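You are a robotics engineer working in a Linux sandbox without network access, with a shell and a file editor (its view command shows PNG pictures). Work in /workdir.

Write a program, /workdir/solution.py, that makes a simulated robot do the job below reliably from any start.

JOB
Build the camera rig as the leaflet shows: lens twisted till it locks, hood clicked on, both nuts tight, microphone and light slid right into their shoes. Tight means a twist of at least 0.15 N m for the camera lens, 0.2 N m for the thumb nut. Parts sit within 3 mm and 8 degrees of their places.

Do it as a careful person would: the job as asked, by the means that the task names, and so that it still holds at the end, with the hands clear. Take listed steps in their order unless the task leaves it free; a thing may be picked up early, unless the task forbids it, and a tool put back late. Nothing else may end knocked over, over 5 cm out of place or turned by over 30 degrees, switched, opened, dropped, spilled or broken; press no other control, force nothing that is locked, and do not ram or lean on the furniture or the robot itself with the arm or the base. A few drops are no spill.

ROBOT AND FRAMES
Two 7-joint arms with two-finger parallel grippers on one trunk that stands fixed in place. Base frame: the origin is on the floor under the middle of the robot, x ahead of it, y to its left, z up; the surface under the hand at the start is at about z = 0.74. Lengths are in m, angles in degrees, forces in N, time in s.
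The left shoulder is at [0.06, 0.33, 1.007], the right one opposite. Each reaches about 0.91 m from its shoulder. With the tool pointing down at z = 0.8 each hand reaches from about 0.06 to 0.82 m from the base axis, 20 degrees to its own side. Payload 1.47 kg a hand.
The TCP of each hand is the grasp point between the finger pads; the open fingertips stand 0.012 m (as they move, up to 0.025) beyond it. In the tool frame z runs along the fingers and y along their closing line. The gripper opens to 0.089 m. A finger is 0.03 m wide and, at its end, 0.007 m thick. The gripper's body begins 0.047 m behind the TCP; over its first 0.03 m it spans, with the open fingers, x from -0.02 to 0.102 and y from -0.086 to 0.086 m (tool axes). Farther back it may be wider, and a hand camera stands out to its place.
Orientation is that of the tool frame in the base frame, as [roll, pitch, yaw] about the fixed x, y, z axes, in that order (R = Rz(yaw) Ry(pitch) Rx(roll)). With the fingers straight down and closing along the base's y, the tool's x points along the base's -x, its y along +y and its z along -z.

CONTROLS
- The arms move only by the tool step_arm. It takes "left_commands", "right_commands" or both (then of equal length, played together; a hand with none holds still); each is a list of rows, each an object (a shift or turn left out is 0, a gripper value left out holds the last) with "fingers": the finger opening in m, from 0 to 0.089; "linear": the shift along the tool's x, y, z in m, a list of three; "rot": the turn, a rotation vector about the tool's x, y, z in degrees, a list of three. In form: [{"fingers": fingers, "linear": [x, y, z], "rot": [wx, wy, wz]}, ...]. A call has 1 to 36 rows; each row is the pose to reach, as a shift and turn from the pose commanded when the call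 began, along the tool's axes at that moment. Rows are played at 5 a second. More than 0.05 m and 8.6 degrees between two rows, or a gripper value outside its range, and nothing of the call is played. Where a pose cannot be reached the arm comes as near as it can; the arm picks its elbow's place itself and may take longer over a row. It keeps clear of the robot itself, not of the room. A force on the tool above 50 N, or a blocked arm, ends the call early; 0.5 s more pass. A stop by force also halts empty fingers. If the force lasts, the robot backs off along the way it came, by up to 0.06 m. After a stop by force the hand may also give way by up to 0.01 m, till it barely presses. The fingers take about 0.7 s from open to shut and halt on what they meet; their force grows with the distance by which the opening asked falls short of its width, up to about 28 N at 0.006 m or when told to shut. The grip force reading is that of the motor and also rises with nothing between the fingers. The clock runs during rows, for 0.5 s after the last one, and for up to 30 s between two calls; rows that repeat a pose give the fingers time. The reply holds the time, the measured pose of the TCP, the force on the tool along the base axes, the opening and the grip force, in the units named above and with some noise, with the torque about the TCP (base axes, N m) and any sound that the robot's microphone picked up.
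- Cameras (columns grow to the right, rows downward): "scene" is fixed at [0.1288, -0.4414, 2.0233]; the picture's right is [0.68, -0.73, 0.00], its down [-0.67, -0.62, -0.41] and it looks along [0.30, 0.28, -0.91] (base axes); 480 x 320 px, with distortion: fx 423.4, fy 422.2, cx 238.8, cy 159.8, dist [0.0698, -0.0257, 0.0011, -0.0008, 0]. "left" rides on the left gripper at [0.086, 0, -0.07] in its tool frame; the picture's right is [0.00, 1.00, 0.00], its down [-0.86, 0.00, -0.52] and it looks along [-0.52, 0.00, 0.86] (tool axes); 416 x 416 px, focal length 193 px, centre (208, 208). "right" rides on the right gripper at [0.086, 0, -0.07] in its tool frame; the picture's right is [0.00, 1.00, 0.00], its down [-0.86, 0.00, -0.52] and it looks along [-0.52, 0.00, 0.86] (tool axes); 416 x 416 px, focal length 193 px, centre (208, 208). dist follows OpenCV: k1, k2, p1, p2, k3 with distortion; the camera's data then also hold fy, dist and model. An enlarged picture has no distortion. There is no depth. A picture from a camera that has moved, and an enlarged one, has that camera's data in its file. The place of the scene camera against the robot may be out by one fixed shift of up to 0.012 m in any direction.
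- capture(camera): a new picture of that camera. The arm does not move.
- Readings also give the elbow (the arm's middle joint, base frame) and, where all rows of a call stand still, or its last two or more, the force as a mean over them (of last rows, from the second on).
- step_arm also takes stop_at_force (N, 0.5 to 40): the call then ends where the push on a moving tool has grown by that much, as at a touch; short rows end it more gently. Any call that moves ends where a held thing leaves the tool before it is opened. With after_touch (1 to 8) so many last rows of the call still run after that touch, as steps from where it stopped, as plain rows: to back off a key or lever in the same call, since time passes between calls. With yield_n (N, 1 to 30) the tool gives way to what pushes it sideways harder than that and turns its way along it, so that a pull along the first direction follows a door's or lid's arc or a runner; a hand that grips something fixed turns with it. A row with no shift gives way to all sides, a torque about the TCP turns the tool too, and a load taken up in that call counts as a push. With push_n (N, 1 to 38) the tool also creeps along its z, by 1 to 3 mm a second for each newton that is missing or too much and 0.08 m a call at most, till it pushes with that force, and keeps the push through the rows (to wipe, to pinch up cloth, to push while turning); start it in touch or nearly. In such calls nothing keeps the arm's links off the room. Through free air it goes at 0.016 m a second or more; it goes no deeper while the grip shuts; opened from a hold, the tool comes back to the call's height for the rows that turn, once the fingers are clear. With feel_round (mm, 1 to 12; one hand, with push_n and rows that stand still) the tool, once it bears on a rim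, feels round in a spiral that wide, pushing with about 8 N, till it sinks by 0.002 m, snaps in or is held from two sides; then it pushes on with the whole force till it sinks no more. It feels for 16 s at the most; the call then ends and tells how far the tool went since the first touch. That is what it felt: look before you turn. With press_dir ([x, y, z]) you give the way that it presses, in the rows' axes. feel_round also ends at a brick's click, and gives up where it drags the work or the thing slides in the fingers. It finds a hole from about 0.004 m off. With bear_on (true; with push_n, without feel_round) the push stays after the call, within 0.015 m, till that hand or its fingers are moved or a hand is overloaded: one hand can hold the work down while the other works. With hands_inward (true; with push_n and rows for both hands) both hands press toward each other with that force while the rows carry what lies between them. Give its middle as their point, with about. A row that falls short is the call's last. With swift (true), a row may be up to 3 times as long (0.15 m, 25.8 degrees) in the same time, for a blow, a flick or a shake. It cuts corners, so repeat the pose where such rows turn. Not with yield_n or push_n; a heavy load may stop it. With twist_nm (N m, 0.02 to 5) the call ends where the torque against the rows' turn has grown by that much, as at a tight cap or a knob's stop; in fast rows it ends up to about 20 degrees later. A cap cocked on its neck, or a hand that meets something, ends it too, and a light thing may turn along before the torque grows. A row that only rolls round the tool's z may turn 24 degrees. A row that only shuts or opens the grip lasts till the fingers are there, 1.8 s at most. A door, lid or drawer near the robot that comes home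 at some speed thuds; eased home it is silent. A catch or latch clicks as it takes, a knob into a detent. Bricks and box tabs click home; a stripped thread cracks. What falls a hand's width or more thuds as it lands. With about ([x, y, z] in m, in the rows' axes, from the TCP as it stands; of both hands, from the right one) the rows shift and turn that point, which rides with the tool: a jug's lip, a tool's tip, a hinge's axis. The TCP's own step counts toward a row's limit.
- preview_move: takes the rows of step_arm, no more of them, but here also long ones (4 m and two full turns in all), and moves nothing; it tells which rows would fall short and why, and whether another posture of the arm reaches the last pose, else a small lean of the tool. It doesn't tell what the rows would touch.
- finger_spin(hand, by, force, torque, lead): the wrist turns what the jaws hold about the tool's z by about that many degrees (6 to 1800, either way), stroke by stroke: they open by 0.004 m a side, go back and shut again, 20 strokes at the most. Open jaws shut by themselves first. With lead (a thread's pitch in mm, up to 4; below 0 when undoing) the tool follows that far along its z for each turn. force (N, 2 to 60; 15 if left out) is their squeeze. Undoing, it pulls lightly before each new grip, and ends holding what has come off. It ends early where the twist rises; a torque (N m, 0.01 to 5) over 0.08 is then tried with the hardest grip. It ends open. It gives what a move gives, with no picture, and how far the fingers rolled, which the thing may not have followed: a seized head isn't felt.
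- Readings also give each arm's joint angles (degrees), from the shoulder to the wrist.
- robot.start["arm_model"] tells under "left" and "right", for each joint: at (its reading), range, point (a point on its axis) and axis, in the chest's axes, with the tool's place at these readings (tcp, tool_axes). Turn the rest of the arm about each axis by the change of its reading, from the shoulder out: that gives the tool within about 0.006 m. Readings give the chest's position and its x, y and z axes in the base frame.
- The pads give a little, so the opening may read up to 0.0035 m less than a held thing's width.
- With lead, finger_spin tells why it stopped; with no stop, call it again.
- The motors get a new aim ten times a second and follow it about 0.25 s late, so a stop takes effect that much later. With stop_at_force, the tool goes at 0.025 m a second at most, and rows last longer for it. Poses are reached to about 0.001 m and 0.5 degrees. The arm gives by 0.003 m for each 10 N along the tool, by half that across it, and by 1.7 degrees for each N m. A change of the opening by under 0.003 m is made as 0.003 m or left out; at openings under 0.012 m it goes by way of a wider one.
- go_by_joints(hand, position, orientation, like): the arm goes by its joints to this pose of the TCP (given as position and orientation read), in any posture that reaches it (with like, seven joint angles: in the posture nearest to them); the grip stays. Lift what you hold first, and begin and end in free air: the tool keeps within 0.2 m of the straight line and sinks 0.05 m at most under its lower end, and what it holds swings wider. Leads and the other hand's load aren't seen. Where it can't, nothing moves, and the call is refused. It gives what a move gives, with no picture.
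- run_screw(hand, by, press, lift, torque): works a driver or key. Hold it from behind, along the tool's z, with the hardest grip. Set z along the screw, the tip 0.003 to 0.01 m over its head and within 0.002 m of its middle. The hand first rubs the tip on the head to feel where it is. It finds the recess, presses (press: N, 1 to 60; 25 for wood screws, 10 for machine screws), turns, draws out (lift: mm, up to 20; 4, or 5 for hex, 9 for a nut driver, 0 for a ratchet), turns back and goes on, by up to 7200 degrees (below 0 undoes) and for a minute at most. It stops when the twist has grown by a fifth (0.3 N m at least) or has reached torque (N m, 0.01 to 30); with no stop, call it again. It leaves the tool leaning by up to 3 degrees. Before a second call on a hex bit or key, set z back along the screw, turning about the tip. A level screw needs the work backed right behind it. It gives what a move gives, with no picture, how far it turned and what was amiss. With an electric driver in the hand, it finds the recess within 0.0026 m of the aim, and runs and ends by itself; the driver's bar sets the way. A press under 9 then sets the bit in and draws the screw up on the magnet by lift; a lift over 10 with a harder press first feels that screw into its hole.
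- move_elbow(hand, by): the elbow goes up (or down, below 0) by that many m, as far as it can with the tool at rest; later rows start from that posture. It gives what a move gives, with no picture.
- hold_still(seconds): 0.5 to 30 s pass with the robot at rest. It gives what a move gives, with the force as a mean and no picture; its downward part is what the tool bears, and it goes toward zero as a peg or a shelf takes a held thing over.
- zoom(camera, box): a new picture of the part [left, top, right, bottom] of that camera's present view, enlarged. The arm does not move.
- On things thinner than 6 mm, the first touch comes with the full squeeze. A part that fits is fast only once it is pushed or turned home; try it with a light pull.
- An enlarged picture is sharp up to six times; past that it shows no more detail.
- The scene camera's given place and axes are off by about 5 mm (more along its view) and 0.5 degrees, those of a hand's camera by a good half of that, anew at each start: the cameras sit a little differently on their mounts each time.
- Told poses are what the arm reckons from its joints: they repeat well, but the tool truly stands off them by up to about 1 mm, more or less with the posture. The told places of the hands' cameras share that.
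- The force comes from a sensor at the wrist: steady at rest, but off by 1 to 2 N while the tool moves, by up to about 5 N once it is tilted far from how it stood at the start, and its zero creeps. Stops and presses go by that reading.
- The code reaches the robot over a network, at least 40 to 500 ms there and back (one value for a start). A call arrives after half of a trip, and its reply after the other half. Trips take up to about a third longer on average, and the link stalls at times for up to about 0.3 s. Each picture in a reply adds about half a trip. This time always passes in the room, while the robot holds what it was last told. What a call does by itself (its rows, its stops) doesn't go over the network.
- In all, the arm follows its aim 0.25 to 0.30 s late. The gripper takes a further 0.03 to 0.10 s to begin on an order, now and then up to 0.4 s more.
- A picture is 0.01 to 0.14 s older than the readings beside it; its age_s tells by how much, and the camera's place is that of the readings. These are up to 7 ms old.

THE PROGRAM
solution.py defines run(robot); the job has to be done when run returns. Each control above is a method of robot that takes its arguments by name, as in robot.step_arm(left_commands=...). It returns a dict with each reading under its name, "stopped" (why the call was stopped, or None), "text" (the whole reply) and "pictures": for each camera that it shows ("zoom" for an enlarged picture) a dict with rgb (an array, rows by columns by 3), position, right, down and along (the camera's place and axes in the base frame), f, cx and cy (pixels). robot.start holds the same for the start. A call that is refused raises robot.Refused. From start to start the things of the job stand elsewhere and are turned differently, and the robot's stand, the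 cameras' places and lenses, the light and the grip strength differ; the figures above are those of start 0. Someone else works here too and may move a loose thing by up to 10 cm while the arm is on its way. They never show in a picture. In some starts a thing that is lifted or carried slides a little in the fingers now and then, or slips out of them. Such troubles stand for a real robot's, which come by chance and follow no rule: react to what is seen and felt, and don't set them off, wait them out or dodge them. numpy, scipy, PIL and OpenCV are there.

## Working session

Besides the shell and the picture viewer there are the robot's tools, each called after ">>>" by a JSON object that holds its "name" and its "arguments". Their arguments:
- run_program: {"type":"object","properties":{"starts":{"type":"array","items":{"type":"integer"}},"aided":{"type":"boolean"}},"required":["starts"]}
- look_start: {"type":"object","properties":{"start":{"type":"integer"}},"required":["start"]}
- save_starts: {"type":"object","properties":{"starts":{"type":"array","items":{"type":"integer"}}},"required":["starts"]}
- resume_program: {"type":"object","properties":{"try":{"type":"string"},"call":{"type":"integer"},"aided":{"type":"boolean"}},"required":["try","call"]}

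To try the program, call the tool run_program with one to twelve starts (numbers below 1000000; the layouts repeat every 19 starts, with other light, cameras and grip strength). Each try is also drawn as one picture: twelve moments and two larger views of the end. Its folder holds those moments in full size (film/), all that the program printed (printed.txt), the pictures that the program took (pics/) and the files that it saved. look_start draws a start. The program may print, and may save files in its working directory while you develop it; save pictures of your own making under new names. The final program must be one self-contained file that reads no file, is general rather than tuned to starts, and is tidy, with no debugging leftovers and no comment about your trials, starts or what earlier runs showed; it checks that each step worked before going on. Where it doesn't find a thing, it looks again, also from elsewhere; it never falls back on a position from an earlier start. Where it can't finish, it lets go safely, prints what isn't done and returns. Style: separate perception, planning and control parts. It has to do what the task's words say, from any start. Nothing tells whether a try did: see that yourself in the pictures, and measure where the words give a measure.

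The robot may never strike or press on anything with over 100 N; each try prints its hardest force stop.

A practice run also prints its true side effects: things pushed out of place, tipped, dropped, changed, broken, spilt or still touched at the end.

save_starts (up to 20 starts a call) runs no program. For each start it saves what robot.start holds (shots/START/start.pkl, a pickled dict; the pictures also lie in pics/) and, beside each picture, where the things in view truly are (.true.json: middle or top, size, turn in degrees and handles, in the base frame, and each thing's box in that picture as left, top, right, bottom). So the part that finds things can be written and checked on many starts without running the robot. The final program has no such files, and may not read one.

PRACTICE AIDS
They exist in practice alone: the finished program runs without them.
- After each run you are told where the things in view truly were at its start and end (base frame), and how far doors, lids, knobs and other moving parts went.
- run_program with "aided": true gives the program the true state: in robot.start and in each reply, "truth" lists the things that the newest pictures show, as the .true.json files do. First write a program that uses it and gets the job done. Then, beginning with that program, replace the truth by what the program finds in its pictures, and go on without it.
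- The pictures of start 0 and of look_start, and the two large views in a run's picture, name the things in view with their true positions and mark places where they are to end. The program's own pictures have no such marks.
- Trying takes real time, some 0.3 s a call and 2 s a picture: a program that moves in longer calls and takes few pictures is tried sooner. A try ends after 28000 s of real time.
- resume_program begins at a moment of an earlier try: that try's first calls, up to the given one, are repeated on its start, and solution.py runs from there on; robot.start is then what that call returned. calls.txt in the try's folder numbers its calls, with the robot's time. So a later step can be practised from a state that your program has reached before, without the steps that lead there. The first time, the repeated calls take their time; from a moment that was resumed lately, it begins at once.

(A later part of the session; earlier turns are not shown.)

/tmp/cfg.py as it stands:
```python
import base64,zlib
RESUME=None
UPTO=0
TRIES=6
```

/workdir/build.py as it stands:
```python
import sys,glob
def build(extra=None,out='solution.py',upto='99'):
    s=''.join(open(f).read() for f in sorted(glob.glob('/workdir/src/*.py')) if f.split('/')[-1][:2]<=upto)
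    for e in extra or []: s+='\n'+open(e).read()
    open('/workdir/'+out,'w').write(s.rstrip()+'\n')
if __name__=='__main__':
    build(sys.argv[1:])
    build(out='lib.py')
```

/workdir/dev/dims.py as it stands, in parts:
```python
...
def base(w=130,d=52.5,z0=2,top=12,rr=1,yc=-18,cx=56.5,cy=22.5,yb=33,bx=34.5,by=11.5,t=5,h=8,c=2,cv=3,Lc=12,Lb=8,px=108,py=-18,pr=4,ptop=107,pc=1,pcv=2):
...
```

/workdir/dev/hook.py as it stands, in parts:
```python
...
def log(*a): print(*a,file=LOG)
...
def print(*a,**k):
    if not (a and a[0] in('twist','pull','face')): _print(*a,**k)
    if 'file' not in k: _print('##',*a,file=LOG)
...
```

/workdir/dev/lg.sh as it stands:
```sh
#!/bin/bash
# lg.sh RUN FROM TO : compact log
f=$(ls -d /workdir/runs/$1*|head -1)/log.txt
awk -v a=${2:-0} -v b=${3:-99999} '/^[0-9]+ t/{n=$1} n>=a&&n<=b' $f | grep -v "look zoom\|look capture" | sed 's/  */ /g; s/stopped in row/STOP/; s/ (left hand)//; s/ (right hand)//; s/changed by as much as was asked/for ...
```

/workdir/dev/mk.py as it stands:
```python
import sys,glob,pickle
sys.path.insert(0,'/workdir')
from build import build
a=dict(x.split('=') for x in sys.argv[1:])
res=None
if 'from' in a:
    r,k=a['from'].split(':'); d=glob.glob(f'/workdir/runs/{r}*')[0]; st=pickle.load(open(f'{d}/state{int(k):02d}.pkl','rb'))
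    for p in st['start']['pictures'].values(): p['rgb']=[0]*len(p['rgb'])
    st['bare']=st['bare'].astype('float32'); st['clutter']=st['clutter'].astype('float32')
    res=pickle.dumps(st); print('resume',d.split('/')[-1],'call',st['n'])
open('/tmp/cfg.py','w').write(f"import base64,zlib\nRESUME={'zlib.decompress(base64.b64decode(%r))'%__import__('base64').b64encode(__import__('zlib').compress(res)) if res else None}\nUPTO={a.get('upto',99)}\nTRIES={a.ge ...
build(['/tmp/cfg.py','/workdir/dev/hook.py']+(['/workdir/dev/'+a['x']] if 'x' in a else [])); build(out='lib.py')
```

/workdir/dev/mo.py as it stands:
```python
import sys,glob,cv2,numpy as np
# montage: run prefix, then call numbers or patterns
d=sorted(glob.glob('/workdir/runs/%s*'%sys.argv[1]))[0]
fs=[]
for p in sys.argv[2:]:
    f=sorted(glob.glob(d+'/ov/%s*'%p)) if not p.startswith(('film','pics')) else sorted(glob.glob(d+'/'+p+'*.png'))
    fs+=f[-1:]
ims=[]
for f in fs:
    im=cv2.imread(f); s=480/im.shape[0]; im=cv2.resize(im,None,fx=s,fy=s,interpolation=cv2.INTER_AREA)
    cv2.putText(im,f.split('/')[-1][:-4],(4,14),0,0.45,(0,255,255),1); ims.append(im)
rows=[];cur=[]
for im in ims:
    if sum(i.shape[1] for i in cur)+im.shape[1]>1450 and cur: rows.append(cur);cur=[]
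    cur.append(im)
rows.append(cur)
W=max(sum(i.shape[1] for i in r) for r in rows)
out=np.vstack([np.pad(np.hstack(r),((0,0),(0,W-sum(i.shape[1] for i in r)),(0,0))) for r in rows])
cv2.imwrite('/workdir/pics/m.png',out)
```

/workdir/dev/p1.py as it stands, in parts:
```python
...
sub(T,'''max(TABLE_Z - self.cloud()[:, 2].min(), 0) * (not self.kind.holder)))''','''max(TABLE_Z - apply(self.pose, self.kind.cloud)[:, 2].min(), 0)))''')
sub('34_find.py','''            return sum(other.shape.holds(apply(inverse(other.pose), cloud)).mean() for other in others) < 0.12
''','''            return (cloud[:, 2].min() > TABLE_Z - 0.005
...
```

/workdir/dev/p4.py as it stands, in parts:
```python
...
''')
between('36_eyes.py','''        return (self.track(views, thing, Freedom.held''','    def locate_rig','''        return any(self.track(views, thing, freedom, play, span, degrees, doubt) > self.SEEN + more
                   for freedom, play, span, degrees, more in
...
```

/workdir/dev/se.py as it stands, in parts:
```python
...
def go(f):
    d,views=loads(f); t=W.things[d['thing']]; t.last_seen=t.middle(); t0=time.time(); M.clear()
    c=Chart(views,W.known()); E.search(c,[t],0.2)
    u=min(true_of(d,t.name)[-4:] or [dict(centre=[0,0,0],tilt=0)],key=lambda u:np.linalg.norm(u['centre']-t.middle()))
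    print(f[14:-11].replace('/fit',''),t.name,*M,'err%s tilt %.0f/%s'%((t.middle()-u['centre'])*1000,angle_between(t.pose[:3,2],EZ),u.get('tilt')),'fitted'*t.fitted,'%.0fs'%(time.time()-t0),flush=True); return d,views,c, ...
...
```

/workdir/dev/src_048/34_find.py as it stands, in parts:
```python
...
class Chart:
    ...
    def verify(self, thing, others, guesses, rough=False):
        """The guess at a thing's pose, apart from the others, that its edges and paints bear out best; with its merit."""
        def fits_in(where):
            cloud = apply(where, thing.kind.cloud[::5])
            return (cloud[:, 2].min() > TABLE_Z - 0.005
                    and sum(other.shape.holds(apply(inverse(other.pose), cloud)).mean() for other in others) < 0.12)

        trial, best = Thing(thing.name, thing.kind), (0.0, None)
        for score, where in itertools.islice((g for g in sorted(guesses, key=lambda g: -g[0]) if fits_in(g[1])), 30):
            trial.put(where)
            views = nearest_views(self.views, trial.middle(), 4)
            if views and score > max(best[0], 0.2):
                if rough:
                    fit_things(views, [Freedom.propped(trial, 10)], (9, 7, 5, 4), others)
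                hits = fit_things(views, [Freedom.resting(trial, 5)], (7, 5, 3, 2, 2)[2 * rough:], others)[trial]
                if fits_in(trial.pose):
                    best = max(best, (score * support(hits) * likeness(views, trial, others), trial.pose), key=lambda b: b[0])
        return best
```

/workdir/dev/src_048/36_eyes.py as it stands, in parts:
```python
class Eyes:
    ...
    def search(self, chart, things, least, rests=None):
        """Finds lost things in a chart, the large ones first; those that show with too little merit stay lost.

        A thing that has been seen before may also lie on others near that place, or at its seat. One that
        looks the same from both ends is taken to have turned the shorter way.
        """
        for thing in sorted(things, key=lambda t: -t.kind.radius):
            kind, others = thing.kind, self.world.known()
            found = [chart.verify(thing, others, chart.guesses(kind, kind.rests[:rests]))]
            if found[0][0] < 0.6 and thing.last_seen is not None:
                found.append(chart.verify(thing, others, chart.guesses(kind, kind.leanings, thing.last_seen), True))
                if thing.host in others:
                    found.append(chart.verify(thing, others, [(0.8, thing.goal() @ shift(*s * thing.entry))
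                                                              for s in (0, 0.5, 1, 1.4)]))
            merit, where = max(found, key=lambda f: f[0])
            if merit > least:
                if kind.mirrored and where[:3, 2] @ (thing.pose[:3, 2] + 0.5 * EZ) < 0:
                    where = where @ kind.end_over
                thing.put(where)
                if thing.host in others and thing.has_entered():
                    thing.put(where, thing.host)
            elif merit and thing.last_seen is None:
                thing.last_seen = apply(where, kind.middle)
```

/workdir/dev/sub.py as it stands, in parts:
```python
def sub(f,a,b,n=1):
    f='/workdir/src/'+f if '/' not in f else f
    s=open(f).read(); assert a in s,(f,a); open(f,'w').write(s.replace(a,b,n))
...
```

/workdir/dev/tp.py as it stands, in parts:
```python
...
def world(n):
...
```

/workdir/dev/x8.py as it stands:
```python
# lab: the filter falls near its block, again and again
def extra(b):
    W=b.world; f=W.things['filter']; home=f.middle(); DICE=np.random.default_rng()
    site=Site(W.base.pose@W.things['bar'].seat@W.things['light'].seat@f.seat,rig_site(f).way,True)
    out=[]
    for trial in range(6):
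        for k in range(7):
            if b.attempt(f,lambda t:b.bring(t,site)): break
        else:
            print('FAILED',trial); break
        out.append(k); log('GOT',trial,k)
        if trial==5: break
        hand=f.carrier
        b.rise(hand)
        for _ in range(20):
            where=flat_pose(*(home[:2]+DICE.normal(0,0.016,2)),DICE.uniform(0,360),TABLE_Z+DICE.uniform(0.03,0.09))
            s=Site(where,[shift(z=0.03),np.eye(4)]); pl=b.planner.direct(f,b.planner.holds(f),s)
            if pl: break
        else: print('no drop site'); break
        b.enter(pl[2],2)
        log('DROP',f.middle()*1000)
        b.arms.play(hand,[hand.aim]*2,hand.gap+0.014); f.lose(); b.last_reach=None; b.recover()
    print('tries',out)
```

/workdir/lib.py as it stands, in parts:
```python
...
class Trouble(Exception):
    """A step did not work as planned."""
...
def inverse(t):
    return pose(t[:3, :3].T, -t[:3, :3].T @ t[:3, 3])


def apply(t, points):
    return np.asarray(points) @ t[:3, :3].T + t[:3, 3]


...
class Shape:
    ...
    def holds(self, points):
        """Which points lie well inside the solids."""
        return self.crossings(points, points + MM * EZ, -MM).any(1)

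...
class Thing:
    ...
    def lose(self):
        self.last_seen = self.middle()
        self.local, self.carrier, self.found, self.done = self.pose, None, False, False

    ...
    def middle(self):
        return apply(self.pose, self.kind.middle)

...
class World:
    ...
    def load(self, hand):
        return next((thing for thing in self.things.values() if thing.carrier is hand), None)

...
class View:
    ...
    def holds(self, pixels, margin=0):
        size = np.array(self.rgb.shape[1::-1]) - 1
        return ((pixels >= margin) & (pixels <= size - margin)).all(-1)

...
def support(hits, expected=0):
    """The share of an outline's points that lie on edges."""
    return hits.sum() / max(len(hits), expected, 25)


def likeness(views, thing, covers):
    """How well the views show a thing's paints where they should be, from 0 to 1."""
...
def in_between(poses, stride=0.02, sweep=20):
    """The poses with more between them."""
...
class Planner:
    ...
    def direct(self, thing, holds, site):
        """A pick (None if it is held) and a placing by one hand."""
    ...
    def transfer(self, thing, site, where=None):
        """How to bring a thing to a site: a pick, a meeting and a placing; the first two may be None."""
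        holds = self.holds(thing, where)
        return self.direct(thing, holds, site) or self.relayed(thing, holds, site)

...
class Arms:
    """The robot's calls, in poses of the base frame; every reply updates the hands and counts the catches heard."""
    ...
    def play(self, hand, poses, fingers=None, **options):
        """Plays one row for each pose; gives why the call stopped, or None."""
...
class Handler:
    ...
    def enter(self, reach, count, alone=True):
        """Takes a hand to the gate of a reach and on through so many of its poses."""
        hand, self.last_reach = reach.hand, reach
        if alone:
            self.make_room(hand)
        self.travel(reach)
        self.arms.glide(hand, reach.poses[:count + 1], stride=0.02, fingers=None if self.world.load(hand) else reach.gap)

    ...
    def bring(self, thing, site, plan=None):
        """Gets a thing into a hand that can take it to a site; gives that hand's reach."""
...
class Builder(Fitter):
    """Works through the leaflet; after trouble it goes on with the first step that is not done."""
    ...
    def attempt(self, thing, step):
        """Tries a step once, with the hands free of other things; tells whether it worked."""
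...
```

```bash
cd /workdir/dev && python3 - <<'E'
from sub import *
sub('34_find.py','''        """The guess at a thing's pose, apart from the others, that its edges and paints bear out best; with its merit."""
''','''        """The guess at a thing's pose, apart from the others, that its edges and paints bear out best; with its merit.

        An empty holder has nearly the paints of a full one, so there the edges count twice.
        """
''')
sub('34_find.py','''                if fits_in(trial.pose):
                    best = max(best, (score * support(hits) * likeness(views, trial, others), trial.pose), key=lambda b: b[0])
''','''                edges = support(hits) ** (1 + (trial.shape is thing.kind.with_holder))
                if fits_in(trial.pose):
                    best = max(best, (score * edges * likeness(views, trial, others), trial.pose), key=lambda b: b[0])
''')
sub('34_find.py','if fits_in(g[1])), 30):','if fits_in(g[1])), 50):')
sub('36_eyes.py','''            found = [chart.verify(thing, others, chart.guesses(kind, kind.rests[:rests]))]
            if found[0][0] < 0.6 and thing.last_seen is not None:
                found.append(chart.verify(thing, others, chart.guesses(kind, kind.leanings, thing.last_seen), True))
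''','''            resting = chart.guesses(kind, kind.rests[:rests])
            found = [chart.verify(thing, others, resting)]
            if found[0][0] < 0.6 and thing.last_seen is not None:
                found += [chart.verify(thing, others, guesses, True)
                          for guesses in (resting, chart.guesses(kind, kind.leanings, thing.last_seen))]
''')
E
cd ..; python3 build.py; cd dev; (python3 se.py 049_start48:204 049_start48:231 049_start48:241 049_start48:075 049_start48:144 047_start60:665 047_start64:670 047_start64:680 > /tmp/a.txt 2>&1 & python3 se.py 049_start64:075 049_start64:101 049_start64:111 049_start60:* 049_start42:* > /tmp/b.txt 2>&1; wait); cat /tmp/a.txt /tmp/b.txt; (python3 sv2.py 046 > /tmp/a.txt 2>&1 & python3 sv2.py 047 > /tmp/b.txt 2>&1; wait); cat /tmp/a.txt /tmp/b.txt
```

```text
049_start48/204 filter 0.39 0.39 0.25 0.00 err[-0. -0. -1.] tilt 140/140  16s
049_start48/231 filter 0.26 0.25 0.22 0.00 err[ 1.  0. -1.] tilt 140/140  22s
049_start48/241 filter 0.38 0.39 0.24 0.00 err[ 0.  0. -3.] tilt 140/140  17s
049_start48/075 filter 0.21 0.48 0.63 0.00 err[ 0.  1. -3.] tilt 93/93  16s
049_start48/144 filter 0.47 0.58 0.67 0.00 err[ 0. -0. -2.] tilt 93/92  14s
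047_start60/665 filter 0.52 0.68 0.72 0.02 err[ 1.  1. -1.] tilt 91/90  12s
047_start64/670 filter 0.23 0.36 0.24 0.03 err[-0. -0. -0.] tilt 97/89  20s
047_start64/680 filter 0.39 0.46 0.24 0.00 err[-1. -0.  0.] tilt 88/89  14s
049_start64/075 filter 0.33 0.33 0.21 0.00 err[-0.  1. -1.] tilt 90/90  18s
049_start64/101 filter 0.23 0.37 0.22 0.00 err[-48. -77.   0.] tilt 32/90  21s
049_start64/111 filter 0.30 0.30 0.22 0.00 err[-0.  1. -0.] tilt 90/90  16s
049_start60/075 filter 0.24 0.23 0.65 0.00 err[1. 1. 0.] tilt 91/91  16s
049_start42/075 light 0.67 err[ 0.  1. -1.] tilt 0/0  5s
049_start42/101 filter 0.47 0.47 0.37 0.04 err[-1.  1. -3.] tilt 95/90  19s
049_start42/111 filter 0.44 0.44 0.51 0.02 err[ 0.  1. -1.] tilt 91/90  15s
046_start42 bas61 bar72 cam46 lig67 mic66 bat77 fil39 gri80 gri72 len43 hoo48 nut90 nut83 []
046_start48 bas63 bar74 cam50 lig58 mic58 bat73 fil27 gri77 gri76 len40 hoo43 nut90 nut87 []
046_start52 bas59 bar74 cam47 lig66 mic55 bat74 fil34 gri72 gri70 len28 hoo44 nut91 nut86 []
046_start54 bas56 bar71 cam42 lig79 mic58 bat77 fil42 gri78 gri72 len38 hoo51 nut90 nut89 []
046_start55 bas61 bar76 cam51 lig75 mic74 bat70 fil29 gri83 gri38 len46 hoo66 nut89 nut88 []
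046_start57 bas52 bar71 cam43 lig62 mic54 bat78 fil37 gri79 gri45 len42 hoo45 nut90 nut88 []
046_start62 bas60 bar60 cam54 lig67 mic72 bat62 fil31 gri80 gri76 len49 hoo54 nut90 nut64 []
046_start81 bas64 bar65 cam51 lig65 mic63 bat64 fil39 gri77 gri73 len48 hoo44 nut91 nut65 []
047_start58 bas62 bar74 cam55 lig56 mic63 bat78 fil36 gri74 gri66 len45 hoo53 nut86 nut84 []
047_start59 bas54 bar75 cam56 lig61 mic67 bat68 fil49 gri76 gri44 len46 hoo63 nut90 nut85 []
047_start60 bas63 bar71 cam41 lig66 mic63 bat62 fil27 gri72 gri65 len43 hoo46 nut88 nut86 []
047_start61 bas62 bar70 cam41 lig67 mic62 bat71 fil38 gri76 gri66 len44 hoo52 nut89 nut82 []
047_start63 bas54 bar69 cam62 lig68 mic72 bat82 fil41 gri84 gri79 len47 hoo65 nut92 nut89 []
047_start64 bas61 bar71 cam49 lig72 mic58 bat81 fil30 gri78 gri72 len43 hoo49 nut90 nut88 []
047_start65 bas53 bar74 cam53 lig73 mic67 bat74 fil30 gri84 gri79 len46 hoo51 nut89 nut86 []
047_start66 bas53 bar72 cam49 lig61 mic53 bat87 fil36 gri81 gri73 len50 hoo64 nut89 nut85 []
```

```bash
cd /workdir/dev && python3 - <<'E'
from sub import *
sub('34_find.py','''        An empty holder has nearly the paints of a full one, so there the edges count twice.
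''','''        A holder that has been emptied has nearly the paints of a full one, so there the edges count twice.
''')
sub('34_find.py','''                edges = support(hits) ** (1 + (trial.shape is thing.kind.with_holder))
''','''                edges = support(hits) ** (2 if thing.width and trial.shape is thing.kind.with_holder else 1)
''')
sub('36_eyes.py','''                found += [chart.verify(thing, others, guesses, True)
                          for guesses in (resting, chart.guesses(kind, kind.leanings, thing.last_seen))]
''','''                close = [g for g in resting if np.linalg.norm((apply(g[1], kind.middle) - thing.last_seen)[:2]) < 0.12]
                found += [chart.verify(thing, others, guesses, True)
                          for guesses in (close, chart.guesses(kind, kind.leanings, thing.last_seen))]
''')
sub('/workdir/dev/se.py','t.last_seen=t.middle();','t.last_seen=t.middle(); t.width=0.003;')
sub('/workdir/dev/x8.py','''pl=b.planner.direct(f,b.planner.holds(f),s)
            if pl: break
        else: print('no drop site'); break
        b.enter(pl[2],2)
''','''pl=b.planner.direct(f,b.planner.holds(f),s)
            if pl: break
        else:
            pl=b.planner.transfer(f,s)
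            if not pl: print('no drop site'); break
            if not b.attempt(f,lambda t:b.bring(t,s,pl)): continue
        hand=f.carrier
        b.enter(pl[2],2)
''')
E
cd ..; python3 build.py; cd dev; ls ../runs/04[1-7]*/fit/*search.pkl | wc -l; (python3 se.py 049_start64:101 '043*:*' > /tmp/a.txt 2>&1 & (python3 sv2.py 047;python3 se.py '046*:*') > /tmp/b.txt 2>&1; wait); cat /tmp/a.txt /tmp/b.txt
```

```text
74
049_start64/101 filter 0.23 0.23 0.22 0.00 err[-1.  1. -0.] tilt 90/90  23s
043_start21/249 hood 0.86 err[-0. -0. -2.] tilt 0/0  4s
043_start21/425 left nut 0.89 err[ 0.  0. -1.] tilt 0/0  3s
043_start21/589 filter 0.52 0.61 0.77 0.00 err[ 0.  0. -2.] tilt 89/90  17s
043_start24/235 hood 0.74 err[0. 2. 1.] tilt 90/90  4s
043_start25/503 microphone 0.36 0.40 0.41 0.00 err[ 0.  1. -1.] tilt 80/83  28s
043_start26/187 hood 0.88 err[ 1. -0. -0.] tilt 0/0  4s
043_start26/364 left nut 0.87 err[ 1. -2.  0.] tilt 0/0  5s
043_start26/477 microphone 0.67 err[ 1. -1.  1.] tilt 87/83  5s
043_start26/551 light 0.67 err[ 0. -0.  0.] tilt 92/90  7s
043_start26/629 filter 0.49 0.49 0.50 0.00 err[ 0. -0.  1.] tilt 90/90  19s
043_start26/655 filter 0.47 0.47 0.47 0.02 err[ 1. -0. -0.] tilt 91/90  26s
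043_start32/141 right nut 0.80 err[ 1. -0. -1.] tilt 0/0  7s
043_start32/480 microphone 0.58 0.64 0.59 0.23 err[ 1.  1. -4.] tilt 86/83  31s
043_start32/561 light 0.49 0.48 0.47 0.02 err[ 1.  1. -2.] tilt 90/90  30s
043_start32/638 filter 0.57 0.57 0.60 0.00 err[ 0.  0. -1.] tilt 93/90  11s
043_start33/449 left nut 0.91 err[ 0.  2. -1.] tilt 0/180  3s
043_start34/206 hood 0.45 0.41 0.46 0.06 err[-0. -0.  0.] tilt 16/164  6s
043_start34/400 left nut 0.93 err[ 0. -1.  0.] tilt 0/180  2s
043_start37/207 hood 0.82 err[ 2. -1. -0.] tilt 0/0  3s
043_start37/286 left grip 0.29 0.33 0.57 0.08 err[ 2. -0. -0.] tilt 1/0  3s
043_start37/453 right nut 0.82 err[ 1. -0.  1.] tilt 89/90  3s
043_start37/530 microphone 0.69 err[ 2. -1. -0.] tilt 172/171  3s
043_start37/547 microphone 0.69 err[ 2. -1. -0.] tilt 172/171  3s
043_start37/565 microphone 0.69 err[ 2. -1. -0.] tilt 172/171  3s
047_start58 bas62 bar74 cam55 lig56 mic63 bat78 fil53 gri74 gri66 len45 hoo53 nut86 nut84 []
047_start59 bas54 bar75 cam56 lig61 mic67 bat68 fil59 gri76 gri44 len46 hoo63 nut90 nut85 []
047_start60 bas63 bar71 cam41 lig66 mic63 bat62 fil45 gri72 gri65 len43 hoo46 nut88 nut86 []
047_start61 bas62 bar70 cam41 lig67 mic62 bat71 fil54 gri76 gri66 len44 hoo52 nut89 nut82 []
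047_start63 bas54 bar69 cam62 lig68 mic72 bat82 fil56 gri84 gri79 len47 hoo65 nut92 nut89 []
047_start64 bas61 bar71 cam49 lig72 mic58 bat81 fil47 gri78 gri72 len43 hoo49 nut90 nut88 []
047_start65 bas53 bar74 cam53 lig73 mic67 bat74 fil48 gri84 gri79 len46 hoo51 nut89 nut86 []
047_start66 bas53 bar72 cam49 lig61 mic53 bat87 fil51 gri81 gri73 len50 hoo64 nut89 nut85 []
046_start48/119 camera 0.18 0.10 0.37 0.46 err[-0. -1. -4.] tilt 90/90 fitted 50s
046_start54/317 left grip 0.57 0.57 0.59 0.01 err[-1. -1.  2.] tilt 90/90  9s
046_start55/139 lens 0.60 err[-1.  1.  0.] tilt 0/0  5s
046_start55/166 lens 0.62 err[-1.  1.  0.] tilt 0/0  7s
046_start55/552 filter 0.48 0.48 0.33 0.00 err[-1.  1.  1.] tilt 2/1  15s
```

```bash
cd /workdir && sed -i 's/for k in range(7):/for k in range(5):/' dev/x8.py && python3 dev/mk.py upto=0 x=x8.py
```

```text
(no output)
```

>>> {"name": "run_program", "arguments": {"starts": [60,64,42,48], "aided": true}}

```text
start 60: the program ran to its end; ended at 402 s after 202 calls; force stops 0; side effects: rig filter is still touched; picture: runs/050_start60/film.png
truly, at the start (base frame, m): rig base middle [0.633, -0.102, 0.793], turned -89.0 degrees; video camera middle [0.433, -0.026, 0.765], turned -86.0 degrees; battery pack middle [0.358, -0.105, 0.765], turned 98.0 degrees; top bar middle [0.746, -0.085, 0.762], turned -92.0 degrees; wooden grip middle [0.52, -0.055, 0.777], turned -128.0 degrees; wooden grip middle [0.518, -0.166, 0.777], turned -87.0 degrees; shotgun microphone middle [0.42, 0.099, 0.758], turned -31.0 degrees; video light middle [0.533, -0.321, 0.77], turned -65.0 degrees; amber filter middle [0.667, -0.344, 0.774], turned -114.0 degrees; camera lens middle [0.439, -0.146, 0.764], turned -6.0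 degrees; lens hood middle [0.418, -0.27, 0.751], turned 27.0 degrees; thumb nut middle [0.56, 0.088, 0.747], turned -96.0 degrees; thumb nut middle [0.505, 0.146, 0.747], turned 156.0 degrees; large sail middle [0.455, -0.458, 0.784], turned -90.0 degrees; large sail middle [0.455, -0.513, 0.784], turned -90.0 degrees; long mast middle [0.62, -0.465, 0.813], turned -90.0 degrees
truly, at the end (base frame, m): rig base middle [0.633, -0.102, 0.793], turned -89.0 degrees; video camera middle [0.433, -0.026, 0.765], turned -86.0 degrees; battery pack middle [0.358, -0.105, 0.765], turned 98.0 degrees; top bar middle [0.746, -0.085, 0.762], turned -92.0 degrees; wooden grip middle [0.52, -0.055, 0.777], turned -128.0 degrees; wooden grip middle [0.518, -0.166, 0.777], turned -87.0 degrees; shotgun microphone middle [0.42, 0.099, 0.758], turned -31.0 degrees; video light middle [0.532, -0.321, 0.77], turned -63.0 degrees; amber filter middle [0.468, -0.005, 0.98], turned -28.0 degrees; camera lens middle [0.439, -0.146, 0.764], turned -6.0 degrees; lens hood middle [0.418, -0.27, 0.751], turned 27.0 degrees; thumb nut middle [0.56, 0.088, 0.747], turned -96.0 degrees; thumb nut middle [0.505, 0.146, 0.747], turned 156.0 degrees; bar rest middle [0.746, -0.085, 0.747], turned -92.0 degrees; filter block middle [0.666, -0.344, 0.749], turned -114.0 degrees; long mast middle [0.62, -0.465, 0.813], turned -90.0 degrees
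filter: the filter is not where it was
no drop site
tries [1, 0, 0, 0]
real 324 cpu 90

start 64: the program ran to its end; ended at 506 s after 253 calls; force stops 0; side effects: rig filter is still touched; picture: runs/050_start64/film.png
truly, at the start (base frame, m): rig base middle [0.638, -0.124, 0.793], turned -90.0 degrees; video camera middle [0.404, -0.023, 0.765], turned -117.0 degrees; battery pack middle [0.523, -0.116, 0.765], turned 146.0 degrees; top bar middle [0.745, -0.01, 0.762], turned -92.0 degrees; wooden grip middle [0.4, 0.144, 0.777], turned -146.0 degrees; wooden grip middle [0.574, 0.108, 0.777], turned 152.0 degrees; shotgun microphone middle [0.397, 0.086, 0.758], turned 97.0 degrees; video light middle [0.479, -0.316, 0.77], turned -80.0 degrees; amber filter middle [0.559, -0.316, 0.774], turned -58.0 degrees; camera lens middle [0.437, -0.139, 0.764], turned 157.0 degrees; lens hood middle [0.39, -0.346, 0.751], turned 59.0 degrees; thumb nut middle [0.518, 0.05, 0.747], turned 87.0 degrees; thumb nut middle [0.499, 0.152, 0.747], turned -71.0 degrees; filter block middle [0.558, -0.317, 0.749], turned -58.0 degrees; large sail middle [0.455, -0.458, 0.784], turned -90.0 degrees; large sail middle [0.455, -0.513, 0.784], turned -90.0 degrees
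truly, at the end (base frame, m): rig base middle [0.638, -0.124, 0.793], turned -90.0 degrees; video camera middle [0.404, -0.023, 0.765], turned -117.0 degrees; battery pack middle [0.523, -0.116, 0.765], turned 146.0 degrees; top bar middle [0.745, -0.01, 0.762], turned -92.0 degrees; wooden grip middle [0.4, 0.144, 0.777], turned -146.0 degrees; wooden grip middle [0.574, 0.108, 0.777], turned 152.0 degrees; shotgun microphone middle [0.397, 0.086, 0.758], turned 97.0 degrees; video light middle [0.395, -0.236, 0.77], turned -89.0 degrees; amber filter middle [0.48, -0.007, 0.826], turned -175.0 degrees; camera lens middle [0.437, -0.139, 0.764], turned 157.0 degrees; lens hood middle [0.39, -0.346, 0.751], turned 59.0 degrees; thumb nut middle [0.518, 0.05, 0.747], turned 87.0 degrees; thumb nut middle [0.499, 0.152, 0.747], turned -71.0 degrees; filter block middle [0.558, -0.317, 0.749], turned -58.0 degrees; bar rest middle [0.745, -0.01, 0.747], turned -92.0 degrees; large sail middle [0.455, -0.458, 0.784], turned -90.0 degrees
review lost ['light']
tries [0, 0, 0, 0, 0, 0]
real 419 cpu 124

start 42: the program ran to its end; ended at 382 s after 168 calls; force stops 0; side effects: rig filter is still touched; picture: runs/050_start42/film.png
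truly, at the start (base frame, m): rig base middle [0.619, -0.126, 0.793], turned -87.0 degrees; video camera middle [0.429, -0.019, 0.765], turned -95.0 degrees; battery pack middle [0.749, -0.334, 0.765], turned -171.0 degrees; top bar middle [0.746, -0.141, 0.762], turned -86.0 degrees; wooden grip middle [0.735, 0.022, 0.777], turned 18.0 degrees; wooden grip middle [0.61, 0.093, 0.777], turned 129.0 degrees; shotgun microphone middle [0.394, 0.1, 0.758], turned 55.0 degrees; video light middle [0.503, -0.356, 0.77], turned 155.0 degrees; amber filter middle [0.616, -0.333, 0.774], turned -88.0 degrees; camera lens middle [0.478, -0.134, 0.764], turned -102.0 degrees; lens hood middle [0.407, -0.236, 0.751], turned -88.0 degrees; thumb nut middle [0.508, 0.059, 0.747], turned -25.0 degrees; thumb nut middle [0.525, 0.109, 0.747], turned -175.0 degrees; large sail middle [0.455, -0.458, 0.784], turned -90.0 degrees; filter block middle [0.615, -0.333, 0.749], turned -88.0 degrees; large sail middle [0.455, -0.513, 0.784], turned -90.0 degrees
truly, at the end (base frame, m): rig base middle [0.619, -0.126, 0.793], turned -87.0 degrees; video camera middle [0.429, -0.019, 0.765], turned -95.0 degrees; battery pack middle [0.749, -0.334, 0.765], turned -171.0 degrees; top bar middle [0.746, -0.141, 0.762], turned -86.0 degrees; wooden grip middle [0.735, 0.022, 0.777], turned 18.0 degrees; wooden grip middle [0.61, 0.093, 0.777], turned 129.0 degrees; shotgun microphone middle [0.394, 0.1, 0.758], turned 55.0 degrees; video light middle [0.503, -0.356, 0.77], turned 155.0 degrees; amber filter middle [0.605, -0.332, 0.985], turned 164.0 degrees; camera lens middle [0.478, -0.134, 0.764], turned -102.0 degrees; lens hood middle [0.407, -0.236, 0.751], turned -88.0 degrees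; thumb nut middle [0.508, 0.059, 0.747], turned -25.0 degrees; thumb nut middle [0.525, 0.109, 0.747], turned -175.0 degrees; long mast middle [0.62, -0.465, 0.813], turned -90.0 degrees; filter block middle [0.615, -0.333, 0.749], turned -89.0 degrees; short mast middle [0.62, -0.515, 0.803], turned -90.0 degrees
no drop site
tries [0, 0, 0]
real 303 cpu 82

start 48: the program ran to its end; ended at 378 s after 177 calls; force stops 0; side effects: rig filter is still touched; picture: runs/050_start48/film.png
truly, at the start (base frame, m): rig base middle [0.618, -0.06, 0.793], turned -90.0 degrees; video camera middle [0.407, 0.026, 0.765], turned -69.0 degrees; battery pack middle [0.709, -0.299, 0.765], turned -64.0 degrees; top bar middle [0.745, -0.036, 0.762], turned -82.0 degrees; wooden grip middle [0.599, 0.132, 0.777], turned 130.0 degrees; wooden grip middle [0.725, 0.174, 0.777], turned 81.0 degrees; shotgun microphone middle [0.43, 0.186, 0.758], turned 5.0 degrees; video light middle [0.526, -0.237, 0.77], turned -84.0 degrees; amber filter middle [0.631, -0.31, 0.774], turned -76.0 degrees; camera lens middle [0.47, -0.142, 0.764], turned -113.0 degrees; lens hood middle [0.396, -0.236, 0.751], turned 74.0 degrees; thumb nut middle [0.497, 0.037, 0.747], turned -13.0 degrees; thumb nut middle [0.498, 0.112, 0.747], turned -119.0 degrees; large sail middle [0.455, -0.408, 0.784], turned -90.0 degrees; large sail middle [0.455, -0.463, 0.784], turned -90.0 degrees; long mast middle [0.62, -0.415, 0.813], turned -90.0 degrees
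truly, at the end (base frame, m): rig base middle [0.618, -0.06, 0.793], turned -90.0 degrees; video camera middle [0.407, 0.026, 0.765], turned -69.0 degrees; battery pack middle [0.71, -0.299, 0.765], turned -64.0 degrees; top bar middle [0.745, -0.036, 0.762], turned -82.0 degrees; wooden grip middle [0.599, 0.132, 0.777], turned 130.0 degrees; wooden grip middle [0.725, 0.174, 0.777], turned 81.0 degrees; shotgun microphone middle [0.43, 0.186, 0.758], turned 5.0 degrees; video light middle [0.526, -0.237, 0.77], turned -84.0 degrees; amber filter middle [0.469, -0.001, 0.979], turned 129.0 degrees; camera lens middle [0.47, -0.142, 0.764], turned -113.0 degrees; lens hood middle [0.396, -0.236, 0.751], turned 74.0 degrees; thumb nut middle [0.497, 0.037, 0.747], turned -13.0 degrees; thumb nut middle [0.498, 0.112, 0.747], turned -119.0 degrees; filter block middle [0.629, -0.31, 0.749], turned -76.0 degrees; bar rest middle [0.745, -0.036, 0.747], turned -82.0 degrees; large sail middle [0.455, -0.408, 0.784], turned -90.0 degrees
no drop site
tries [0, 0, 0, 0]
real 322 cpu 111
```

```bash
cd /workdir && W=170 dev/lg.sh 050_start60 | grep -E "find filter|locate filter|##|truly" | head -12; for r in 60 64 42 48; do grep "truly filter" runs/050_start$r/log.txt | cut -c1-60 | uniq; done; ls runs/050_start60/ov | head -8; grep -h "locate filter" runs/04[567]*/log.txt | sed 's/.*deg//' | tr '\n' ' ' | tr -s ' ' | cut -c1-2500
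```

```text
 find filter 0.47 (array([ 666.98, -343.24, 743.96]), 67, np.float64(1.0))
 locate filter moved 0.5 mm 0.9 deg [0.67] err[ 0.7 0.1 -0.3] 
 locate filter moved 0.0 mm 0.0 deg [0.47] err[ 0.7 0.1 -0.3] 
## filter: the filter is not where it was
 truly filter [([0.667, -0.344, 0.774], -114.0, 2), ([0.667, -0.344, 0.774], -114.0, 2)]
 find filter 0.59 (array([ 667.42, -343.35, 744.11]), 66, np.float64(1.0))
 find filter 0.59 (array([ 667.3 , -343.33, 744.71]), 66, np.float64(1.0))
 find filter 0.32 (array([ 673.27, -345.88, 758.37]), -111, np.float64(1.0))
 find filter 0.00 (array([ 526.32, -327.01, 752.48]), -64, np.float64(1.0))
 locate filter moved 0.5 mm 0.7 deg [0.99] err[1.1 0.6 0.5] 
 locate filter moved 0.5 mm 0.8 deg [0.9] err[0.9 0.5 0.6] 
 truly filter [([0.666, -0.277, 0.752], -14.0, 105), ([0.666, -0.277, 0.752], -14.0, 105)]
       truly filter [([0.667, -0.344, 0.774], -114.0, 2), ([
       truly filter [([0.666, -0.277, 0.752], -14.0, 105), (
       truly filter [([0.556, -0.275, 0.771], 66.0, 90), ([0
       truly filter [([0.557, -0.266, 0.742], -33.0, 90), ([
       truly filter [([0.524, -0.353, 0.742], -58.0, 90), ([
       truly filter [([0.528, -0.359, 0.742], 121.0, 90), ([
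       truly filter [([0.551, -0.281, 0.788], -94.0, 0), ([0
       truly filter [([0.606, -0.316, 0.751], -58.0, 70), ([
       truly filter [([0.597, -0.369, 0.752], 34.0, 109), ([
       truly filter [([0.701, -0.285, 0.742], -110.0, 90), (
       truly filter [([0.606, -0.332, 0.76], 164.0, 90), ([0
       truly filter [([0.644, -0.317, 0.76], -76.0, 90), ([0
       truly filter [([0.635, -0.322, 0.788], -96.0, 0), ([0
       truly filter [([0.701, -0.357, 0.771], 59.0, 90), ([0
051_locate_filter.jpg
053_locate_filter.jpg
070_locate_filter.jpg
072_locate_filter.jpg
076_locate_held_filter.jpg
097_locate_filter.jpg
099_locate_filter.jpg
105_locate_held_filter.jpg
 [0.99] err[ 0.3 0.7 -0. ] [0.99] err[0. 0.8 0.2] [0.98] err[-0.6 1. -0.3] [0.99] err[-0.3 1.4 -0.2] [0.81] err[-0.3 0. -0.2] [1.0] err[ 0.2 0.4 -0. ] [0.98] err[ 1.1 0.1 -0.1] [0.98] err[0.9 0.2 0. ] [0.7] err[ 0.5 -3.7 -0.5] [0.85] err[ 2.3 1.2 -0.8] TILT 5 true 2 [0.92] err[-0. -0.4 -0.4] [0.99] err[ 0. -0.8 -0.2] [0.87] err[-0.1 -0.1 -0.4] [0.97] err[-0.2 -0.2 -0.3] [0.98] err[-0.8 0.1 -0.6] [0.9] err[-0.4 0.4 -0.6] [0.81] err[0.5 0.4 0.2] [0.96] err[0.5 0.6 0.3] [0.97] err[-0.5 0.4 0.1] [0.99] err[-0.2 0.6 0.3] [0.97] err[-0.5 0.6 0.2] [0.98] err[-0.6 0.3 0.4] [0.84] err[-0.4 -0.6 -0.3] [0.83] err[-1. -0.6 -0.2] [0.7] err[ 0.1 -0.2 -0.5] [0.97] err[-0.1 0.2 -0.4] [0.75] err[ 0.4 -0.4 -0.2] [0.88] err[ 0.8 -0.5 -0.1] [0.92] err[-0.5 0.3 -0.1] [0.97] err[-0.4 0.1 -0. ] [0.75] err[ 0.2 -0.9 -0.1] [0.97] err[ 0.2 -0.7 0.2] [0.79] err[ 0.7 0.1 -0.2] [0.96] err[ 0.1 0.3 -0.1] [0.93] err[ 1.3 0.1 -0.1] [0.79] err[ 1.1 -0. 0. ] [0.97] err[ 0.4 1.5 -0.1] [0.94] err[0.5 1.4 0.2] [0.99] err[-0.7 0.2 -0.2] [0.98] err[-0.7 0.5 -0.1] [0.97] err[ 0.2 -0.2 -0.1] [0.95] err[-0.3 -0.2 -0.1] [0.92, 0.35] err[-0.4 -0.2 0.4]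 [0.86, 0.35] err[-0.5 -0.9 0.4] [0.79] err[-0.9 0.4 0.2] [0.86] err[-0.9 0.3 0.4] 
```

```bash
cd /workdir && python3 dev/mo.py 050_start60 051 053 070 072; sed -n 105,215p src/30_vision.py
```

```text
        blocks = np.array_split(np.ascontiguousarray(pixels, np.float32), len(pixels) // 30000 + 1)
        return np.vstack([cv2.remap(image, block, None, cv2.INTER_LINEAR, borderMode=cv2.BORDER_REPLICATE) for block in blocks])

    def edge_maps(self):
        """How clear an edge each pixel is, from 0 to 1, across each of eight directions."""
        down, right = np.gradient(cv2.GaussianBlur(self.image, (0, 0), 0.8), axis=(0, 1))
        slopes = [np.linalg.norm(right * np.cos(a) + down * np.sin(a), axis=2) for a in np.arange(8) * np.pi / 8]
        return [np.clip((2 * slopes[k] - slopes[k - 4]) / 6 - 0.3, 0, 1).astype(np.float32) for k in range(8)]

    def edge_strength(self, pixels, normals, blur):
        """The edge maps at sets of pixels, each pixel in the direction of its normal."""
        directions = np.round(np.arctan2(normals[:, 1], normals[:, 0]) / (np.pi / 8)).astype(int) % 8
        strength = np.zeros(pixels.shape[:2], np.float32)
        for k in np.unique(directions):
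            edges = cv2.GaussianBlur(self.edge_maps[k], (0, 0), 0.7 * blur)
            strength[:, directions == k] = self.sample(np.sqrt(edges), pixels[:, directions == k])
        return strength * self.holds(pixels)


class Outline:
    """The edges of one shape in one view.

    placing(x) is the shape's pose in the camera's frame; it depends on the unknowns x that are listed.
    """

    CONTRAST = 2.0

    def __init__(self, view, shape, placing, unknowns, covers):
        self.view, self.shape, self.placing, self.unknowns, self.covers = view, shape, placing, unknowns, covers

    def trace(self, x):
        """Works out which edge points show when the unknowns are x."""
        t = self.placing(x)
        points, across = self.shape.outline(inverse(t)[:3, 3])
        seen = apply(t, points)
        keep = self.view.holds(self.view.project(seen), 4) & (seen[:, 2] > 0.03)
        for shape, at in self.covers:
            if keep.any():
                keep[keep] = ~shape.hides(apply(inverse(at), seen[keep]), inverse(at)[:3, 3], 1.0 * MM)
        self.points, seen = points[keep], seen[keep]
        self.normals = unit((across[keep] @ t[:3, :3].T)[:, :2])
        self.scale = self.view.f / seen[:, 2]

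    def pixels(self, x):
        return self.view.project(apply(self.placing(x), self.points))

    def search(self, x, reach):
        """Finds for each point the picture's edge within that many metres across it."""
        start = self.pixels(x)
        self.found = start
        self.strength = self.hits = np.zeros(len(start))
        if not len(start):
            return
        window = np.maximum(reach * self.scale, 1.5)[:, None]
        half = int(min(window.max(), 60)) + 2
        steps = np.arange(-half, half + 1.0)
        line = start[:, None] + steps[:, None] * self.normals[:, None]
        side = self.normals[:, None, ::-1] * (1, -1)
        profile = sum(self.view.sample(self.view.image, line + k * side) for k in (-1.5, 0, 1.5)) / 3
        slope = np.linalg.norm(np.gradient(profile, axis=1), axis=2) / np.sqrt(3)
        left, middle, right = slope[:, :-2], slope[:, 1:-1], slope[:, 2:]
        peak = (middle >= left) & (middle > right) & (np.abs(steps[1:-1]) <= window)
        merit = peak * np.sqrt(middle) * np.exp(-(steps[1:-1] / window) ** 2)
        pick = np.arange(len(start)), merit.argmax(1)
        a, b, c = left[pick], middle[pick], right[pick]
        offset = steps[1:-1][pick[1]] + np.clip(0.5 * (c - a) / np.maximum(2 * b - a - c, 1e-6), -0.5, 0.5)
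        self.found = start + offset[:, None] * self.normals
        self.strength = (merit[pick] > 0) * np.clip((b - 0.4 * self.CONTRAST) / self.CONTRAST, 0, 1)

    def misfit(self, x):
        """How far each point is from its edge, in metres."""
        return np.sum((self.pixels(x) - self.found) * self.normals, 1) / self.scale

    def slopes(self, x, spread):
        """How the misfits change with each unknown, counted in its spread."""
        here, slopes = self.misfit(x), np.zeros((len(self.points), len(x)))
        for k in self.unknowns[spread[self.unknowns] > 0]:
            slopes[:, k] = (self.misfit(x + 1e-3 * spread * (np.arange(len(x)) == k)) - here) / 1e-3
        return slopes


def fit_edges(outlines, spread, reaches):
    """Finds the unknowns that lay the outlines on the pictures' edges.

    spread is how far each unknown may be expected from 0; reaches are the search distances in mm,
    one for each round.
    """
    x, traced = np.zeros(len(spread)), np.inf
    for reach in np.array(reaches) * MM:
        for outline in outlines:
            if reach < 0.6 * traced or reach > 3 * MM:
                outline.trace(x)
            outline.search(x, reach)
        traced = reach if reach < 0.6 * traced else traced
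        used = [o for o in outlines if len(o.points)]
        if not used:
            break
        strength = np.concatenate([o.strength for o in used])
        pixel = 1 / np.concatenate([o.scale for o in used])
        r = np.concatenate([o.misfit(x) for o in used])
        jacobian = np.vstack([o.slopes(x, spread) for o in used])
        step = np.zeros(len(x))
        for width in (0.6, 0.45, 0.3, 0.3):
            outlier = (r + jacobian @ step) / np.hypot(width * reach, 0.5 * pixel)
            weight = strength / (pixel ** 2 + (0.25 * MM) ** 2) / (1 + outlier ** 2) ** 2
            normal = jacobian.T @ (jacobian * weight[:, None]) + np.eye(len(x))
            step = -np.linalg.solve(normal, jacobian.T @ (weight * r) + x / np.maximum(spread, 1e-12))
        x = x + step * spread
        for o in used:
            o.hits = o.strength * (np.abs(o.misfit(x)) < np.hypot(0.4 * MM, 0.9 / o.scale))
```

View /workdir/pics/m.png

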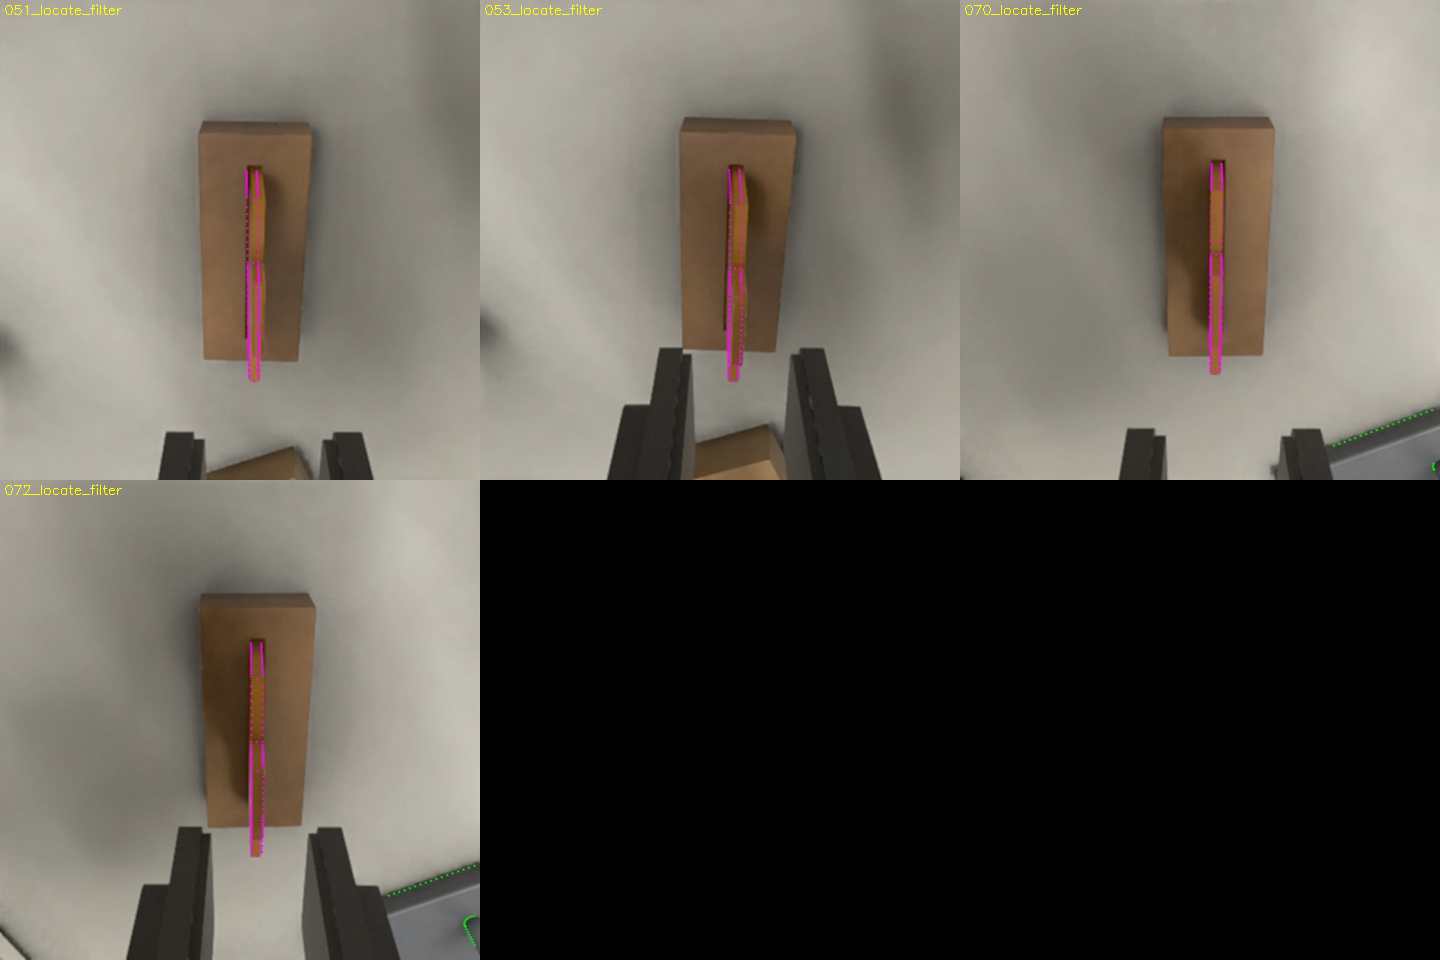

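```bash
cd /workdir && cat > dev/x9.py <<'E'
# lab: any part falls at a random moment of its carry
DROPPED=set(); DICE=np.random.default_rng(); B=[]
_i=Builder.__init__
def ini(self,r):
    _i(self,r); B.append(self); names=[n for n in self.world.things if n!='base']
    self.who=list(DICE.choice(names,4,replace=False)); log('TO DROP',self.who)
Builder.__init__=ini
def drop(hand):
    b=B[0]; t=b.world.load(hand); DROPPED.add(t.name)
    log('DROP',t.name,t.middle()*1000,'in base',apply(inverse(b.world.base.pose),t.middle())*1000)
    b.arms.play(hand,[hand.aim]*2,min(hand.gap+0.014,0.089))
    t.lose(); raise Trouble('DROP')
_g=Arms.glide
def gl(self,hand,poses,**k):
    f1,f2=sys._getframe(1).f_code.co_name,sys._getframe(2).f_code.co_name
    W=SPY.W; t=W.load(hand)
    if f1=='carry' and f2=='lined_up' and t.name in B[0].who and t.name not in DROPPED:
        ps=in_between([hand.aim]+poses,0.01,4); i=int(len(ps)*DICE.random()**1.3)
        _g(self,hand,ps[min(1,i):i+1:2][:-1]+[ps[i]],**k)
        drop(hand)
    return _g(self,hand,poses,**k)
Arms.glide=gl
E
python3 dev/mk.py tries=7 x=x9.py
```

```text
(no output)
```

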